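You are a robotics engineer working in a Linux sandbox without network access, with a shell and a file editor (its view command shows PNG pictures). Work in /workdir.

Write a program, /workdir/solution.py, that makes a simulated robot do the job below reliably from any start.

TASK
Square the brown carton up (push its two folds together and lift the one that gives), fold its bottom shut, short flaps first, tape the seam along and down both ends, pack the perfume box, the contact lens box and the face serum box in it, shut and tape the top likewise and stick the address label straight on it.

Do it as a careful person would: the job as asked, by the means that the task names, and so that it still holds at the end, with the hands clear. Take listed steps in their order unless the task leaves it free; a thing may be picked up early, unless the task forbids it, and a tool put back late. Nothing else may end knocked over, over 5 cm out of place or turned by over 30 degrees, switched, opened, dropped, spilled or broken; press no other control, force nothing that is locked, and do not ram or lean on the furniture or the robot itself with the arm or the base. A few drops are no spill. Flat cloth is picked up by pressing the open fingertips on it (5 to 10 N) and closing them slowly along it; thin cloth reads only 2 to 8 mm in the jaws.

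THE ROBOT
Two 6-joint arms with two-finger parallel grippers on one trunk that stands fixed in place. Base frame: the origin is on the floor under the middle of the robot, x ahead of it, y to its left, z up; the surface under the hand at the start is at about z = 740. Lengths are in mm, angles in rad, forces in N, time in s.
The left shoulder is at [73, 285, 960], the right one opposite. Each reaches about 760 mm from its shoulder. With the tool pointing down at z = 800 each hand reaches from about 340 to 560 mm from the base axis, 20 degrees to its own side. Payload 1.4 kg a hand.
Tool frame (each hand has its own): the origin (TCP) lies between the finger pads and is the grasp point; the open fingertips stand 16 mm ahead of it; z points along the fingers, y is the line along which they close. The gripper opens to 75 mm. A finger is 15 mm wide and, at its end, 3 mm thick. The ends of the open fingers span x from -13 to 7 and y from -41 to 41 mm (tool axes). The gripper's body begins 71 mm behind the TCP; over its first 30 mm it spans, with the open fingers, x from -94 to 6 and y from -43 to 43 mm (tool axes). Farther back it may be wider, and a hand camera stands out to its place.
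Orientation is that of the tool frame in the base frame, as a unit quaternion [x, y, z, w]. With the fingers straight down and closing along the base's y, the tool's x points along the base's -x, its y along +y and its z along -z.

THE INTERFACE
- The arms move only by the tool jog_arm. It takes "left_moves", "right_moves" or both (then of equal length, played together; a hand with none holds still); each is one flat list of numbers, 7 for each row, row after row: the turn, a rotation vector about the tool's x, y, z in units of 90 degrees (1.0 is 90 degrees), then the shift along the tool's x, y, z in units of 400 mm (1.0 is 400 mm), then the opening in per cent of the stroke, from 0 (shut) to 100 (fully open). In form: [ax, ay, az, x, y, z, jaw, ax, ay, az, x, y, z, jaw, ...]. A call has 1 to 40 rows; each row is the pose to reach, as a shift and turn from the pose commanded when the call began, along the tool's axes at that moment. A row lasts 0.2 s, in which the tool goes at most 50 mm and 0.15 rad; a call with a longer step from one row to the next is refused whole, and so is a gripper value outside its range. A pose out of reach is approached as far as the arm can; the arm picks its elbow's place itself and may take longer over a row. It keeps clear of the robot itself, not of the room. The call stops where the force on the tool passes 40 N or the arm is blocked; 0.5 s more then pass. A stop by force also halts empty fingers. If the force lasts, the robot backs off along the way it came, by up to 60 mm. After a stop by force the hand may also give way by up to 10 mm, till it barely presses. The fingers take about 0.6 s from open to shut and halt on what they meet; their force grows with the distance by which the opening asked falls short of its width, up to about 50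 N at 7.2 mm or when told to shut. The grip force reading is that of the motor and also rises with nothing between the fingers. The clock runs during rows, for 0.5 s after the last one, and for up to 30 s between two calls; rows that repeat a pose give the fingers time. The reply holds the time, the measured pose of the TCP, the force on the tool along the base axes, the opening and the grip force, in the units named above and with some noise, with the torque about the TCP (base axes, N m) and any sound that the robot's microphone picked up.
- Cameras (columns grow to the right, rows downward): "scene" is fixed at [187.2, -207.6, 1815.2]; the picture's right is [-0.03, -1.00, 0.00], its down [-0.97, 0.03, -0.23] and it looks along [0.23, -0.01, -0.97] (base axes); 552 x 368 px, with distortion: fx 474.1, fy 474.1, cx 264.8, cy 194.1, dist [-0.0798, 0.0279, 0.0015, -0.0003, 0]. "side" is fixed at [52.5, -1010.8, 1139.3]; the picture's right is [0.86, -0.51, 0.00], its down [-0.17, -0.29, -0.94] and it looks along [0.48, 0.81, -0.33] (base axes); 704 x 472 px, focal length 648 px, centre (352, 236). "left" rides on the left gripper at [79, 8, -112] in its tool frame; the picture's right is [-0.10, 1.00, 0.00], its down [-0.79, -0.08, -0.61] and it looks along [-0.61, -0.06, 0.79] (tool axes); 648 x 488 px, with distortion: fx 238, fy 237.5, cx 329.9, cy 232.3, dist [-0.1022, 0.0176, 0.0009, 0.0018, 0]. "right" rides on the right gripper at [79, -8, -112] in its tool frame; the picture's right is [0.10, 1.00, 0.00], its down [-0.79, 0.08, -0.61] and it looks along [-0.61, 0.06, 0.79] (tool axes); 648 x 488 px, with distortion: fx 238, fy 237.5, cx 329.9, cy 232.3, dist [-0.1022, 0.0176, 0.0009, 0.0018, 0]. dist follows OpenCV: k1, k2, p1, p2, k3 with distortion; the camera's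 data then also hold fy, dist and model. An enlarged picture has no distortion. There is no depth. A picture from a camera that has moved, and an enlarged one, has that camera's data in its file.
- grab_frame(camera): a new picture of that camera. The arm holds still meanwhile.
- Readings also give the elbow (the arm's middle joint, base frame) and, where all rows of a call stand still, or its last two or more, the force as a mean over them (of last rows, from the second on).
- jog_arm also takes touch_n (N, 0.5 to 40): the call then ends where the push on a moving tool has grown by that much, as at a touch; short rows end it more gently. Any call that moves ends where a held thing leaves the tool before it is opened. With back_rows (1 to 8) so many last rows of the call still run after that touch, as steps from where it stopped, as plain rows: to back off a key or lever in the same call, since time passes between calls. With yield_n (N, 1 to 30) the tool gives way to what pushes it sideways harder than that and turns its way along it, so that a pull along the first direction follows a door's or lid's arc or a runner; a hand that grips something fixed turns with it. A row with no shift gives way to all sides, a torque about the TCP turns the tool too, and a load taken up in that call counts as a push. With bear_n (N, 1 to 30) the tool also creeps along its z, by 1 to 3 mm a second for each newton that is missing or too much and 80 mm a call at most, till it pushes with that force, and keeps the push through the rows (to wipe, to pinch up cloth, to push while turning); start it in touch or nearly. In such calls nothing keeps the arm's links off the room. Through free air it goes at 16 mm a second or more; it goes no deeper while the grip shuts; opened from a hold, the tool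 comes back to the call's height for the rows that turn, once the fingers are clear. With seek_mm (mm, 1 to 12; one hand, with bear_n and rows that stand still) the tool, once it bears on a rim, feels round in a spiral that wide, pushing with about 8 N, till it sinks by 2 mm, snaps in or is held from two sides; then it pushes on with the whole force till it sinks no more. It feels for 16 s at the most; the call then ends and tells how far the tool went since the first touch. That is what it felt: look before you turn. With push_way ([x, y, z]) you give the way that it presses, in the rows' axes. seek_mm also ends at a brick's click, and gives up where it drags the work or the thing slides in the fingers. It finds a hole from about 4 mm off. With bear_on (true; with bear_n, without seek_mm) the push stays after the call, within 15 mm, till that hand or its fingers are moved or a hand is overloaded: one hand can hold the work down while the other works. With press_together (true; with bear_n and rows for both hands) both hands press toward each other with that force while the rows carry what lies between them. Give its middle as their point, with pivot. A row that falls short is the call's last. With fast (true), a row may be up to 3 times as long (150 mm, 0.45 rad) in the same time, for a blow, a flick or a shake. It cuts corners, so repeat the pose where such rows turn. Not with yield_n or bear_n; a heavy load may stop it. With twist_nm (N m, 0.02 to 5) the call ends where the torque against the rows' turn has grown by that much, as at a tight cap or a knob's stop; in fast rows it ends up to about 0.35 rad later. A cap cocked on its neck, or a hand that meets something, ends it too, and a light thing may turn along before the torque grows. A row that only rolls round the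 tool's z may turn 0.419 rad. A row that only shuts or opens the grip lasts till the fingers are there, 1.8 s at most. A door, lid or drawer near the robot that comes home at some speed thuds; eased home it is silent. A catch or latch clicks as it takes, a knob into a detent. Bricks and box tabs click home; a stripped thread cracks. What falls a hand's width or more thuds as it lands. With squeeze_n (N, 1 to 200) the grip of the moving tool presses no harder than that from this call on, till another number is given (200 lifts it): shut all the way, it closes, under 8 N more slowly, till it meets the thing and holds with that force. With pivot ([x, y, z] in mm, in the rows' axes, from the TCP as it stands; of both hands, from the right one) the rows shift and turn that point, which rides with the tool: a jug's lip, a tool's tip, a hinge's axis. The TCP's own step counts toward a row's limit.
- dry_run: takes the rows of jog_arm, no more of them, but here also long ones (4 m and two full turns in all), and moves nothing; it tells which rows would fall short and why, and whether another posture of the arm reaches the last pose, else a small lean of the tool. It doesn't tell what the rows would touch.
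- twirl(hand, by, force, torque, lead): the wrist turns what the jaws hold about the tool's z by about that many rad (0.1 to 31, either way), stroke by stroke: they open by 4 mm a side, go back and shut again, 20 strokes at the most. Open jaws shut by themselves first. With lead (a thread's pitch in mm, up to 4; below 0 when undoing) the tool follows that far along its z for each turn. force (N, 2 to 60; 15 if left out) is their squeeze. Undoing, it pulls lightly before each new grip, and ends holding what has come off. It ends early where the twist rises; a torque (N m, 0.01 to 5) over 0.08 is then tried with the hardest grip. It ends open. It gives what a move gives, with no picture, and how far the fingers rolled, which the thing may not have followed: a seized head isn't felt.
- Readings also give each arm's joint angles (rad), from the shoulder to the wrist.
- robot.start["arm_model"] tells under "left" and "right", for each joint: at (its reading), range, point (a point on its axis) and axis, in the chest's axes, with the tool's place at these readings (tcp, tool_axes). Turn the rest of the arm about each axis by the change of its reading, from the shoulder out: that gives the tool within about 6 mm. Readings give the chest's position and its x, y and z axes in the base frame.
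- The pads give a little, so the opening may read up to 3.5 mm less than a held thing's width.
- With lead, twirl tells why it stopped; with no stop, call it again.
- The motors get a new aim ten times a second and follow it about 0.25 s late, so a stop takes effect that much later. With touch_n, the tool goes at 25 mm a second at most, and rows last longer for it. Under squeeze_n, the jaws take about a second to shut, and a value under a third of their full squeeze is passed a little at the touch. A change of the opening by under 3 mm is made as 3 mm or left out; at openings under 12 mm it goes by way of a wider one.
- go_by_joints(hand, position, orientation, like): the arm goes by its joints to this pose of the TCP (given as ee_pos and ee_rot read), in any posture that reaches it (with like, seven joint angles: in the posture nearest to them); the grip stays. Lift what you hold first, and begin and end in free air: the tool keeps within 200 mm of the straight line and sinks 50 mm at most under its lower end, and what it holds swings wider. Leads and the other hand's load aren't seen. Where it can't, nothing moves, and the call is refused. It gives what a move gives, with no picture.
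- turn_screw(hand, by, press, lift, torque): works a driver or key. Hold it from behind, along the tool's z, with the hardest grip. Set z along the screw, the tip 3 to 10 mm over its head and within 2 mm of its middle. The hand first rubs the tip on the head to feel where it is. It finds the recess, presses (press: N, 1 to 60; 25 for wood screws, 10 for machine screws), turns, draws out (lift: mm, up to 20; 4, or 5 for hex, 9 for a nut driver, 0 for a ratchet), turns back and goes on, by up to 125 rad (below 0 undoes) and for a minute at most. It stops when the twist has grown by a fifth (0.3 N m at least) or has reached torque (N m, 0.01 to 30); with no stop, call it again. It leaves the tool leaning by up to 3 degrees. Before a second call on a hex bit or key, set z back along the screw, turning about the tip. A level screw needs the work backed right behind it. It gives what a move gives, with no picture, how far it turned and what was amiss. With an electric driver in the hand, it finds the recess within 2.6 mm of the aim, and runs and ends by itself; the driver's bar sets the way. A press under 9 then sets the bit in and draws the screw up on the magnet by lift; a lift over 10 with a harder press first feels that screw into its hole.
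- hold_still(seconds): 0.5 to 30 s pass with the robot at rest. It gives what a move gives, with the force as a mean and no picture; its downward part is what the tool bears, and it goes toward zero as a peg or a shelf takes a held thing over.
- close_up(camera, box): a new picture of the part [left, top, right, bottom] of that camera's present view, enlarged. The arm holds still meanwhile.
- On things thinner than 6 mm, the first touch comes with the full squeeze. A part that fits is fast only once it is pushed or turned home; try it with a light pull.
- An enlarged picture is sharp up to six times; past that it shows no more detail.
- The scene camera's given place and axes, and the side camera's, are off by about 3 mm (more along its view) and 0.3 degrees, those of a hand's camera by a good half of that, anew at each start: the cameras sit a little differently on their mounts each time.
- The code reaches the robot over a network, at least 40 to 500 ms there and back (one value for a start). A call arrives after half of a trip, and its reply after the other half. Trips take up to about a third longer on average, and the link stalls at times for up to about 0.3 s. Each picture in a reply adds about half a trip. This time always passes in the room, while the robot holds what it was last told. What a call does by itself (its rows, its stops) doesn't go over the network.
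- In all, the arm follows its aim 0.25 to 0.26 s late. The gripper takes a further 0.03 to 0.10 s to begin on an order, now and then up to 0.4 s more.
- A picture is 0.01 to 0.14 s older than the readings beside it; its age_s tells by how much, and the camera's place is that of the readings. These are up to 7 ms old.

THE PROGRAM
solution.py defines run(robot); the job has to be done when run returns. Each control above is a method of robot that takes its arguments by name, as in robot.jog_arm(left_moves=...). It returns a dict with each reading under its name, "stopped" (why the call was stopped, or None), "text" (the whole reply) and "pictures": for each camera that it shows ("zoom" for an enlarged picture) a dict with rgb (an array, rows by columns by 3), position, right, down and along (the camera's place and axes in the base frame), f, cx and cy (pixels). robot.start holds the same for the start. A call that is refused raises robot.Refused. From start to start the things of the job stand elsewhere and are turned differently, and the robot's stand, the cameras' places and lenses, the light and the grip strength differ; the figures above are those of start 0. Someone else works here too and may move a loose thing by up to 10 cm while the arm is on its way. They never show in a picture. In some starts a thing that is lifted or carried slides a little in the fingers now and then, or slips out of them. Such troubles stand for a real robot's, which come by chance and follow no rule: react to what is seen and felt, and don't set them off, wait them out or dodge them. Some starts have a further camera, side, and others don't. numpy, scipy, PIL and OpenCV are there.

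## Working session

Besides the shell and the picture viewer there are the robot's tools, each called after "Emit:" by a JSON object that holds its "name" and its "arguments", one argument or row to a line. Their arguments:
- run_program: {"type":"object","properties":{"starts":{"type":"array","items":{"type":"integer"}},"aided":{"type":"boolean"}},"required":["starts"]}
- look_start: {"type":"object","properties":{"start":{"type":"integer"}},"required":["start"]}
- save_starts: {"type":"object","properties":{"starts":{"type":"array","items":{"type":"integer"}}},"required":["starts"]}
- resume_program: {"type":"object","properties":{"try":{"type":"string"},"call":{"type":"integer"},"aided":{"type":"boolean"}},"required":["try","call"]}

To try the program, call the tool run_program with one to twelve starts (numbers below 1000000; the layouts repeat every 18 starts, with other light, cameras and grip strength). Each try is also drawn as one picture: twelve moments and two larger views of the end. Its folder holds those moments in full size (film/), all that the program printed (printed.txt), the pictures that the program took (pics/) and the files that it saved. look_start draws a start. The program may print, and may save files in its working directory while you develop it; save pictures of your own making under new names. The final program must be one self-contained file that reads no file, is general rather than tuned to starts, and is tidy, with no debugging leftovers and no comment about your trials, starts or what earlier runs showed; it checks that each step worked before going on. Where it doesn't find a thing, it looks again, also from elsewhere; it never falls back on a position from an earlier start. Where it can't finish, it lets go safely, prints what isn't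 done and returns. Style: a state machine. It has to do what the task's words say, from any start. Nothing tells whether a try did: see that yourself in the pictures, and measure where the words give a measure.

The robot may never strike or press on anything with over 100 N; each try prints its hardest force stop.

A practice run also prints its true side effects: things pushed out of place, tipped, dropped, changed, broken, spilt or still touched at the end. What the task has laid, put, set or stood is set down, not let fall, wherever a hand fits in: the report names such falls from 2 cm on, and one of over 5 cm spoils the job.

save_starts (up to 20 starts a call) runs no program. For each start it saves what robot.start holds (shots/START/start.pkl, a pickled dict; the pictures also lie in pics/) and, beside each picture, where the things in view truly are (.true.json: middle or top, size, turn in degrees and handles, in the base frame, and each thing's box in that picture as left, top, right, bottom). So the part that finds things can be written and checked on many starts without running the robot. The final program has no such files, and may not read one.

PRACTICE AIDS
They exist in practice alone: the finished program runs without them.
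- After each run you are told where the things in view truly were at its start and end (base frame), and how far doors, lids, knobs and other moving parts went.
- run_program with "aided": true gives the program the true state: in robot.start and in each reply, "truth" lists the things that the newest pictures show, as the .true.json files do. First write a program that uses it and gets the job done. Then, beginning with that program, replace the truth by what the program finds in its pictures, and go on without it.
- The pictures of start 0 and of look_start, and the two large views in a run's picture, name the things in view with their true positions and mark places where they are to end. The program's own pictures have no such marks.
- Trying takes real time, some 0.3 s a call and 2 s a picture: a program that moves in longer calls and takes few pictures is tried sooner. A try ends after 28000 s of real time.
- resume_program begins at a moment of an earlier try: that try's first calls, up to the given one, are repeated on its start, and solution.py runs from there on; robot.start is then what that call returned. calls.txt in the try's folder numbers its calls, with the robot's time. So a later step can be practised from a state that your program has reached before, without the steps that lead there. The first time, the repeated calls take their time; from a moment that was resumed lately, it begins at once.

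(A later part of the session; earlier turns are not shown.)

```bash
cd /workdir && ls && wc -l dev/*.py && cat mk.sh && cat dev/exp0.py && cat dev/fake.py
```

```text
__pycache__
dev
mk.sh
pics
runs
shots
solution.py
start0
v.py
  234 dev/arms.py
   57 dev/body.py
  182 dev/cam.py
   92 dev/carton.py
   64 dev/exp.py
   12 dev/exp0.py
   96 dev/eyes.py
   38 dev/fake.py
   64 dev/flat.py
  178 dev/fold.py
  130 dev/kin.py
   13 dev/lab.py
   54 dev/moves.py
   23 dev/off.py
  137 dev/rig.py
  106 dev/rig0.py
  111 dev/sight.py
  160 dev/tape.py
   61 dev/turn.py
   26 dev/x_dev.py
 1838 total
#!/bin/bash
cd /workdir; cat dev/kin.py dev/cam.py dev/body.py dev/flat.py dev/carton.py dev/sight.py dev/arms.py dev/eyes.py dev/rig.py dev/x_*.py dev/moves.py dev/fold.py dev/turn.py dev/tape.py dev/exp0.py > solution.py; python3 -m py_compile solution.py
def run(robot):
    g=Rig(robot,('056','s'));a=g.a;boxes=g.boxes(tuple(GOODS));K=standing(390,-145,-6,1);K.flaps[LID][:]=vec(-5,87,-5,87)*DEG
    K=g.see(K,'start')
    def park(*hs):
        for h in hs: a.travel(h,PARK[h],boxes+K.panels())
    fold_long(a,K,K.facing(-X),boxes);K=g.see(K,'long1')
    fold_long(a,K,K.facing(X),boxes);park(LEFT);K=g.see(K,'long2');g.ck('h')
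    N=K.moved(380,-140,42);carry(a,K,N,boxes);K=N;park(*HANDS);K=g.see(K,'carried');g.ck('i')
    G=pose(rot(Z,22*DEG),(457,-492,740));boxes=g.boxes(tuple(GOODS)+('gun',))
    take_gun(g,G,boxes+K.panels());t=Taper(a,K,TAPING_GRIP,boxes)
    a.travel(RIGHT,t.aim(-160,-45,-30),boxes+K.panels(),keep=20);g.snap('hanging',RIGHT);g.ck('j')
    t.lay();g.snap('after',RIGHT);put_gun(g,G,boxes+K.panels());boxes=g.boxes(tuple(GOODS));park(*HANDS);K=g.see(K,'taped');g.zoom('side',K.middle,130,'side');g.ck('m')
#!/usr/bin/env python3
"""Runs solution.py against an ideal kinematic robot (no physics); pictures are blank."""
import sys,os,numpy as np,time
os.makedirs('/tmp/fake',exist_ok=True);os.chdir('/tmp/fake')
G={'__name__':'sol_'};exec(compile(open('/workdir/solution.py').read(),'solution.py','exec'),G)
G['STIFFNESS']*=1e3
Rot,pose,Rig,View=G['Rot'],G['pose'],G['Rig'],G['View']
class Fake:
    class Refused(Exception): pass
    start={}
    def bind(s,a): s.T={h:a.sent[h].copy() for h in('left','right')};s.gap={h:a.jaw[h]*.75 for h in s.T};s.t=0;s.trace=[]
    def read(s):
        r={'stopped':None,'text':'heard: rip snap','time':round(s.t,1)}
        for h,T in s.T.items():
            r[h+'_ee_pos']=T[:3,3];r[h+'_ee_rot']=Rot.from_matrix(T[:3,:3]).as_quat();r[h+'_finger_gap']=s.gap[h];r[h+'_wrist_force']=[0,0,0];r[h+'_grasp_force']=0;r[h+'_torque']=[0,0,0]
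        return r
    def jog_arm(s,**k):
        for h in s.T:
            if h+'_moves' in k:
                rows=np.reshape(k[h+'_moves'],(-1,7));T0=s.T[h];last=T0;assert len(rows)<=40
                for r in rows:
                    T=T0@pose(Rot.from_rotvec(r[:3]*np.pi/2).as_matrix(),r[3:6]*400);d,an=G['apart'](T,last);last=T
                    assert d<=50 and an<=.15,(d,an)
                s.T[h]=T;s.gap[h]=max(rows[-1,6]*.75,2 if k.get('squeeze_n',200)<200 else 0)
        s.t+=.2*len(rows)+.7
        return s.read()
    def hold_still(s,seconds): s.t+=seconds;return s.read()
F=Fake();init=Rig.__init__
def _init(s,robot,resume=None): init(s,robot,resume);F.bind(s.a);s.fake=True
Rig.__init__=_init
Rig.zoom=lambda *a,**k:None;Rig.pic=lambda *a,**k:None;Rig.angles=lambda *a,**k:{};Rig.ck=lambda *a:None;Rig.show=lambda *a,**k:None
Rig.carton=lambda s,*a,expect=None,**k:(s.m.__setitem__('K',expect) if expect is not None else None) or s.m['K'].copy()
Rig.sample=lambda s,*a,**k:s.m['K']
Rig.see=lambda s,K,*a,**k:K
Rig.snap=lambda *a:None
t=time.time()
try: G['run'](F)
finally: print(open('log.txt').read()[-5000:]);print('cpu',round(time.time()-t,1),'sim',round(F.t))
```

```bash
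cd /workdir && cat dev/kin.py dev/body.py dev/arms.py
```

```text
from collections import namedtuple
from functools import partial
from itertools import product

import numpy as np
import cv2
from scipy.optimize import least_squares
from scipy.spatial.transform import Rotation as Rot

# ---------------------------------------------------------------- geometry

X, Y, Z = np.eye(3)
DEG = np.pi / 180
LEFT, RIGHT = "left", "right"


def vec(*a):
    return np.array(a, float)


def unit(v):
    v = np.asarray(v, float)
    return v / np.linalg.norm(v)


def wrap(a):
    return (a + np.pi) % (2 * np.pi) - np.pi


def rot(axis, angle):
    return cv2.Rodrigues(unit(axis) * angle)[0]


def rotvec(R):
    return Rot.from_matrix(R).as_rotvec()


def pose(R, p):
    T = np.eye(4)
    T[:3, :3], T[:3, 3] = R, p
    return T


def inv(T):
    return pose(T[:3, :3].T, -T[:3, :3].T @ T[:3, 3])


def apply(T, p):
    return np.asarray(p, float) @ T[:3, :3].T + T[:3, 3]


def shifted(T, d):
    return pose(T[:3, :3], T[:3, 3] + d)


def turned(T, axis, angle, about):
    R = rot(axis, angle)
    return pose(R @ T[:3, :3], about + R @ (T[:3, 3] - about))


def frame(z, x):
    """Axes with the given z, and x as near to the given one as can be."""
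    z = unit(z)
    x = unit(x - z * np.dot(x, z))
    return np.column_stack([x, np.cross(z, x), z])


def blend(A, B, s):
    R = A[:3, :3] @ cv2.Rodrigues(rotvec(A[:3, :3].T @ B[:3, :3]) * s)[0]
    return pose(R, A[:3, 3] + s * (B[:3, 3] - A[:3, 3]))


def apart(A, B):
    """Distance and angle between two poses."""
    c = (np.trace(A[:3, :3].T @ B[:3, :3]) - 1) / 2
    return np.linalg.norm(A[:3, 3] - B[:3, 3]), np.arccos(np.clip(c, -1, 1))


# ---------------------------------------------------------------- arm model

SIDE = {LEFT: 1.0, RIGHT: -1.0}
MOUNT = {LEFT: vec(60, 300, 960), RIGHT: vec(60, -300, 960)}
SHOULDER, UPPER, FORE, WRIST, HAND, OFFSET, BEND = 20.0, 264.0, 252.2, 74.0, 166.3, 44.0, 0.2402
Q_LOW = vec(-2.583, -1.536, 0.035, -1.536, 0.035, -2.059)
Q_HIGH = vec(3.019, 2.059, 2.96, 1.536, 3.107, 2.059)


def chain(hand, q):
    """Tool pose, joint points and joint axes at the six joint angles q."""
    s = SIDE[hand]
    radial = vec(np.cos(q[0]), -s * np.sin(q[0]), 0)
    normal = vec(-radial[1], radial[0], 0)

    def way(a):
        return radial * np.sin(a) + Z * np.cos(a)

    p1 = MOUNT[hand] + SHOULDER * radial
    p2 = p1 + UPPER * way(q[1])
    p3 = p2 + FORE * way(q[1] + q[2] - BEND)
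    pitch = q[1] + q[2] + q[3]
    p4 = p3 + WRIST * way(pitch)
    back = way(pitch + np.pi / 2)
    z = way(pitch) * np.sin(q[4]) - s * normal * np.cos(q[4])
    side = vec(z[1] * back[2] - z[2] * back[1], z[2] * back[0] - z[0] * back[2], z[0] * back[1] - z[1] * back[0])
    x = back * np.cos(q[5]) - s * side * np.sin(q[5])
    y = side * np.cos(q[5]) + s * back * np.sin(q[5])
    T = pose(np.column_stack([x, y, z]), p4 + HAND * z + OFFSET * x)
    return T, np.array([MOUNT[hand], p1, p2, p3, p4, p4]), np.array([-s * Z, normal, normal, normal, -s * back, -s * z])


def solve(hand, T):
    """Joint angles for a tool pose (elbow up), and how far they are from their ends (rad; below 0: out of reach)."""
    s = SIDE[hand]
    x, z = T[:3, 0], T[:3, 2]
    w = T[:3, 3] - HAND * z - OFFSET * x - MOUNT[hand]
    yaw = np.arctan2(w[1], w[0])
    radial = vec(np.cos(yaw), np.sin(yaw), 0)
    normal = vec(-radial[1], radial[0], 0)
    pitch = np.arctan2(z @ radial, z[2]) % (2 * np.pi)
    r = w @ radial - SHOULDER - WRIST * np.sin(pitch)
    h = w[2] - WRIST * np.cos(pitch)
    c = (r * r + h * h - UPPER ** 2 - FORE ** 2) / (2 * UPPER * FORE)
    elbow = np.arccos(np.clip(c, -1, 1))
    q1 = np.arctan2(r, h) - np.arctan2(FORE * np.sin(elbow), UPPER + FORE * np.cos(elbow))
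    q2 = elbow + BEND
    back = radial * np.cos(pitch) - Z * np.sin(pitch)
    q5 = np.arctan2(s * (T[:3, 1] @ back), x @ back)
    q = vec(-s * yaw, q1, q2, wrap(pitch - q1 - q2), np.arccos(np.clip(-s * (z @ normal), -1, 1)), q5)
    stretch = elbow - 0.3 if c < 1 else -0.3 - (c - 1)
    return q, min(np.min(q - Q_LOW), np.min(Q_HIGH - q), stretch)

# ---------------------------------------------------------------- shapes and clearance

TABLE = 740.0
TIP = vec(0, 0, 16)
# Balls (x, y, z, radius) in the tool frame; a finger's y counts from its inner face.
FINGER = np.array([
    (3, 1.5, 14, 2), (-6, 1.5, 14, 2), (2, 3, 0, 4), (-10, 3, 4, 3), (-21, 3, -2, 3), (0, 6, -15, 6), (-17, 5, -16, 6),
    (-34, 4, -16, 4), (-2, 9, -32, 8), (-22, 8, -33, 9), (-48, 5, -31, 5), (-3, 17, -50, 9), (-25, 12, -50, 11),
    (-48, 8, -49, 9), (-66, 5, -43, 6), (-82, 4, -50, 6), (-98, 3, -53, 6)], float)
PALM = np.array(
    [(x, y, -74, 13) for x in (-6, -31, -57, -83) for y in (-31, 0, 31)]
    + [(-44, 0, z, 31) for z in (-95, -118, -142, -166)] + [(-84, 0, -96, 16)]
    + [(x, 0, -122, 8) for x in (-5, 15, 35, 55)] + [(85, 0, -120, 23)], float)


def hand_balls(gap):
    one = FINGER + vec(0, gap / 2, 0, 0)
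    return np.vstack([one, one * vec(1, -1, 1, 1), PALM])


def arm_balls(hand, q):
    _, p, axes = chain(hand, q)
    away = SIDE[hand] * axes[4]
    balls = [np.r_[p[4] + 46 * away, 34], np.r_[(p[3] + p[4]) / 2 + 30 * away, 32], np.r_[p[3], 42]]
    balls += [np.r_[p[2] + s * (p[3] - p[2]), 42] for s in (0, 0.2, 0.4, 0.6, 0.8)]
    return np.array(balls)


def balls_at(hand, T, gap, load=None):
    """The balls of hand, load and arm with the tool at T, in the base frame."""
    b = hand_balls(gap) if load is None else np.vstack([hand_balls(gap), load])
    return np.vstack([np.column_stack([apply(T, b[:, :3]), b[:, 3]]), arm_balls(hand, solve(hand, T)[0])])


def box_distance(T, half, balls):
    d = np.abs((balls[:, :3] - T[:3, 3]) @ T[:3, :3]) - half
    return np.linalg.norm(np.maximum(d, 0), axis=1) + np.minimum(d.max(1), 0) - balls[:, 3]


def clearance(balls, boxes):
    return min([box_distance(T, half, balls).min() for T, half in boxes], default=999.0)


def ball_clearance(a, b):
    return (np.linalg.norm(a[:, None, :3] - b[None, :, :3], axis=2) - a[:, None, 3] - b[None, :, 3]).min()


def own_clearance(hand, T, balls):
    """How far the hand and wrist stay from their own upper arm."""
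    _, p, _ = chain(hand, solve(hand, T)[0])
    return ball_clearance(balls[:-5], np.array([np.r_[p[1] + s * (p[2] - p[1]), 36] for s in (0, 0.2, 0.4, 0.6)]))


def block(x, y, yaw, size, foot=TABLE):
    """An upright box as (pose of its middle, half sizes)."""
    return pose(rot(Z, yaw), (x, y, foot + size[2] / 2)), np.array(size, float) / 2

# ---------------------------------------------------------------- moving the arms

HANDS = (LEFT, RIGHT)
OTHER = {LEFT: RIGHT, RIGHT: LEFT}
STROKE = 75.0
STIFFNESS = vec(80, 80, 80, 16, 10, 10) * 1000
BODY = [block(30, 0, 0, (260, 850, 125))] + [block(*MOUNT[h][:2], 0, (104, 92, 250)) for h in HANDS]
TOP = pose(np.eye(3), (900, 0, TABLE - 50)), vec(780, 1500, 50)


class Trouble(Exception):
    """A step can't go on as planned."""


def down(yaw=0.0, pitch=0.0, roll=0.0):
    """Tool axes pointing down, turned by yaw; the fingers lean outward by pitch and to the left by roll (degrees)."""
    return rot(Z, yaw * DEG) @ rot(Y, -pitch * DEG) @ rot(X, roll * DEG) @ np.diag([-1.0, 1, -1])


def placed(R, point, on_tool=TIP):
    """The tool pose with axes R that puts a point of the tool at a given place."""
    return pose(R, np.asarray(point, float) - R @ np.asarray(on_tool, float))


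class Arms:
    """Both arms, in true poses: what the motors read is corrected by each arm's joint offsets and shift."""

    def __init__(self, robot):
        self.robot, self.reading = robot, robot.start
        self.fix = {h: np.zeros(9) for h in HANDS}
        self.sent = {h: self.raw(h) for h in HANDS}
        self.jaw = {h: 100.0 for h in HANDS}
        self.load = {h: None for h in HANDS}
        self.random = np.random.default_rng(0)
        self.heard = ""

    def raw(self, hand):
        return pose(Rot.from_quat(self.reading[hand + "_ee_rot"]).as_matrix(), self.reading[hand + "_ee_pos"])

    def joints(self, hand):
        return np.delete(np.array(self.reading[hand + "_joint angles"], float), 2)

    def true(self, hand, T, fix=None):
        fix = self.fix[hand] if fix is None else fix
        return shifted(chain(hand, solve(hand, T)[0] + fix[:6])[0], fix[6:])

    def solve(self, hand, T):
        """The motors' angles for a true pose, and their distance from the joints' ends."""
        q, margin = solve(hand, shifted(T, -self.fix[hand][6:]))
        own = q - self.fix[hand][:6]
        return own, min(margin, np.min(own - Q_LOW), np.min(Q_HIGH - own))

    def forward(self, hand, q):
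        return shifted(chain(hand, q + self.fix[hand][:6])[0], self.fix[hand][6:])

    def at(self, hand):
        return self.true(hand, self.raw(hand))

    def aim(self, hand):
        return self.true(hand, self.sent[hand])

    def miss(self, hand, T=None):
        """How far the fingertips are from where they are aimed, or from where they would be with the tool at T."""
        return apply(self.at(hand), TIP) - apply(self.aim(hand) if T is None else T, TIP)

    def gap(self, hand):
        return float(self.reading[hand + "_finger_gap"])

    def force(self, hand):
        return np.array(self.reading.get(hand + "_mean force", self.reading[hand + "_wrist_force"]), float)

    def balls(self, hand, T=None, gap=None):
        T = self.at(hand) if T is None else T
        return balls_at(hand, T, self.gap(hand) if gap is None else gap, self.load[hand])

    def rest(self, seconds=0.5):
        self.reading = self.robot.hold_still(seconds=seconds)

    def play(self, paths, jaws=None, **options):
        """Plays true poses as rows. Returns why it was stopped, or None."""
        self.jaw.update(jaws or {})
        count = max(map(len, paths.values()))
        raws = {}
        for hand, path in paths.items():
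            solved = [self.solve(hand, T) for T in path]
            if min(margin for _, margin in solved) < 0:
                raise Trouble(f"the {hand} hand can't reach that far")
            raws[hand] = [chain(hand, q)[0] for q, _ in solved]
            raws[hand] += raws[hand][-1:] * (count - len(path))
        for first in range(0, count, 40):
            rows = {}
            for hand, path in raws.items():
                steps = [inv(self.sent[hand]) @ T for T in path[first:first + 40]]
                rows[hand + "_moves"] = [float(v) for D in steps
                                         for v in (*rotvec(D[:3, :3]) / (np.pi / 2), *D[:3, 3] / 400, self.jaw[hand])]
            self.reading = self.robot.jog_arm(**rows, **options)
            self.heard += "".join(line for line in self.reading["text"].split("\n") if "heard" in line)
            stopped, short = self.reading["stopped"], "out of reach" in self.reading["text"]
            for hand, path in raws.items():
                self.sent[hand] = self.raw(hand) if short else path[:first + 40][-1]
            if stopped:
                self.sent = {h: self.raw(h) for h in HANDS}
            if short:
                raise Trouble("an arm fell short of its way")
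            if stopped:
                return stopped
        return None

    def follow(self, ways, speed=150.0, spin=0.5, jaws=None, **options):
        """Takes each hand from its aim through its poses, all in step, setting off and arriving gently."""
        count = max(map(len, ways.values()))
        ways = {h: [self.aim(h)] + list(w) + list(w[-1:]) * (count - len(w)) for h, w in ways.items()}
        times = [0.0]
        for i in range(count):
            need = 1e-4
            for hand, way in ways.items():
                far, turn = apart(way[i], way[i + 1])
                swing = np.abs(self.solve(hand, way[i])[0] - self.solve(hand, way[i + 1])[0]).max()
                need = max(need, far / min(speed, 220), turn / min(spin, 0.65), swing / 0.8)
            times.append(times[-1] + need)
        rows = int(np.ceil(times[-1] / 0.2)) + (1 if times[-1] > 0.4 else 0)
        pace = np.ones(rows)
        pace[[0, -1]] = 0.5
        moments = np.interp(np.cumsum(pace) / pace.sum() * times[-1], times, np.arange(count + 1))
        legs = np.minimum(moments.astype(int), count - 1)
        paths = {h: [blend(w[i], w[i + 1], m - i) for i, m in zip(legs, moments)] for h, w in ways.items()}
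        return self.play(paths, jaws, **options)

    def move(self, hand, *way, **options):
        return self.follow({hand: way}, **options)

    def shift(self, hand, by, **options):
        return self.move(hand, shifted(self.aim(hand), np.asarray(by, float)), **options)

    def grip(self, hand, opening, **options):
        """Opens or shuts the fingers to so many mm."""
        return self.play({hand: [self.aim(hand)]}, {hand: float(np.clip(opening / STROKE * 100, 0, 100))}, **options)

    def settle(self, goals, within=0.6, tries=3):
        """Trims the aims till the hands are read at their goals."""
        for _ in range(tries):
            off = {h: T for h, T in goals.items()
                   if apart(T, self.at(h))[0] > within or apart(T, self.at(h))[1] > within / 100}
            if not off:
                return
            self.follow({h: [T @ inv(self.at(h)) @ self.aim(h)] for h, T in off.items()})

    def levers(self, hand, T, on_tool):
        """Joint torques (N mm) for each newton along the base axes at a point of the tool."""
        _, points, axes = chain(hand, self.solve(hand, T)[0] + self.fix[hand][:6])
        return np.cross(axes, apply(T, on_tool) - self.fix[hand][6:] - points)

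    def exerting(self, hand, T, *pushes):
        """The aim at which the soft arm stands at T while it exerts these (point of the tool, force)."""
        torque = sum(self.levers(hand, T, point) @ force for point, force in pushes)
        return self.forward(hand, self.solve(hand, T)[0] + torque / STIFFNESS)

    def felt(self, hand, on_tool, *known):
        """The force that the tool exerts at a point, besides the known ones, judged by how the joints give way."""
        T = self.at(hand)
        give = self.solve(hand, self.aim(hand))[0] - self.solve(hand, T)[0]
        give -= sum(self.levers(hand, T, point) @ force for point, force in known) / STIFFNESS
        return np.linalg.lstsq(self.levers(hand, T, on_tool) / STIFFNESS[:, None], give, rcond=None)[0]

    def press_through(self, ways, speed=50.0):
        """Leads loaded hands through poses, adding to each pose what the arm has given way so far."""
        for goals in zip(*ways.values()):
            aims = {}
            for hand, T in zip(ways, goals):
                give = self.solve(hand, self.aim(hand))[0] - self.solve(hand, self.at(hand))[0]
                aims[hand] = [self.forward(hand, self.solve(hand, T)[0] + give)]
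            stopped = self.follow(aims, speed)
            if stopped:
                return stopped
        return None

    def room(self, hand, T, boxes, others, gap=None):
        """How far hand, load and arm stay from the boxes, the table, the trunk and the other arm's balls."""
        balls = self.balls(hand, T, gap)
        return min(clearance(balls, boxes + [TOP] + BODY), ball_clearance(balls, others) - 10, own_clearance(hand, T, balls))

    def route(self, hand, goal, boxes, keep=20.0):
        """Poses that lead the hand by its joints to the goal, clear of everything."""
        others = self.balls(OTHER[hand])
        start = self.aim(hand)
        (first, _), (last, margin) = self.solve(hand, start), self.solve(hand, goal)
        if margin < 0:
            raise Trouble(f"the {hand} hand can't reach that far")
        ends = [(T, self.room(hand, T, boxes, others)) for T in (start, goal)]
        if ends[1][1] < 0:
            raise Trouble(f"no room for the {hand} hand there")

        def poses(a, b):
            n = int(np.abs(b - a).max() / 0.05) + 1
            return [self.forward(hand, a + (b - a) * (i + 1) / n) for i in range(n)]

        def clear(a, b):
            way = poses(a, b)
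            for T in way[len(way) // 2::2] + way[::2]:
                need = min([keep] + [room - 2 + 0.15 * apart(T, end)[0] for end, room in ends])
                if self.room(hand, T, boxes, others) < need:
                    return False
            return True

        def lifted(T, q):
            ups = [self.solve(hand, shifted(T, dz * Z + dx * X)) for dz in (60, 130, 210, 300) for dx in (0, -60)]
            return [q] + [up for up, margin in ups if margin > 0.02 and clear(q, up)]

        def length(stops):
            return sum(np.abs(b - a).max() for a, b in zip(stops[:-1], stops[1:]))

        def joined(stops):
            return [T for a, b in zip(stops[:-1], stops[1:]) for T in poses(a, b)]

        if clear(first, last):
            return poses(first, last)
        outs, ins = lifted(start, first), lifted(goal, last)
        for stops in sorted(([first, a, b, last] for a in outs for b in ins), key=length):
            if clear(stops[1], stops[2]):
                return joined(stops)
        for attempt in range(150):
            a, b = outs[self.random.integers(len(outs))], ins[self.random.integers(len(ins))]
            via = np.clip((a + b) / 2 + self.random.normal(0, 0.25 + attempt / 200, 6), Q_LOW + 0.15, Q_HIGH - 0.15)
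            same = np.abs(self.solve(hand, self.forward(hand, via))[0] - via).max() < 1e-3
            way = joined([first, a, via, b, last]) if same and clear(a, via) and clear(via, b) else None
            if way and min(self.solve(hand, T)[1] for T in way) > 0:
                return way
        raise Trouble(f"no clear way for the {hand} hand")

    def travel(self, hand, goal, boxes, keep=20.0, speed=220.0, spin=0.65, jaws=None):
        stopped = self.follow({hand: self.route(hand, goal, boxes, keep)}, speed, spin, jaws)
        if stopped:
            raise Trouble(f"the {hand} hand was stopped on its way: {stopped}")
```

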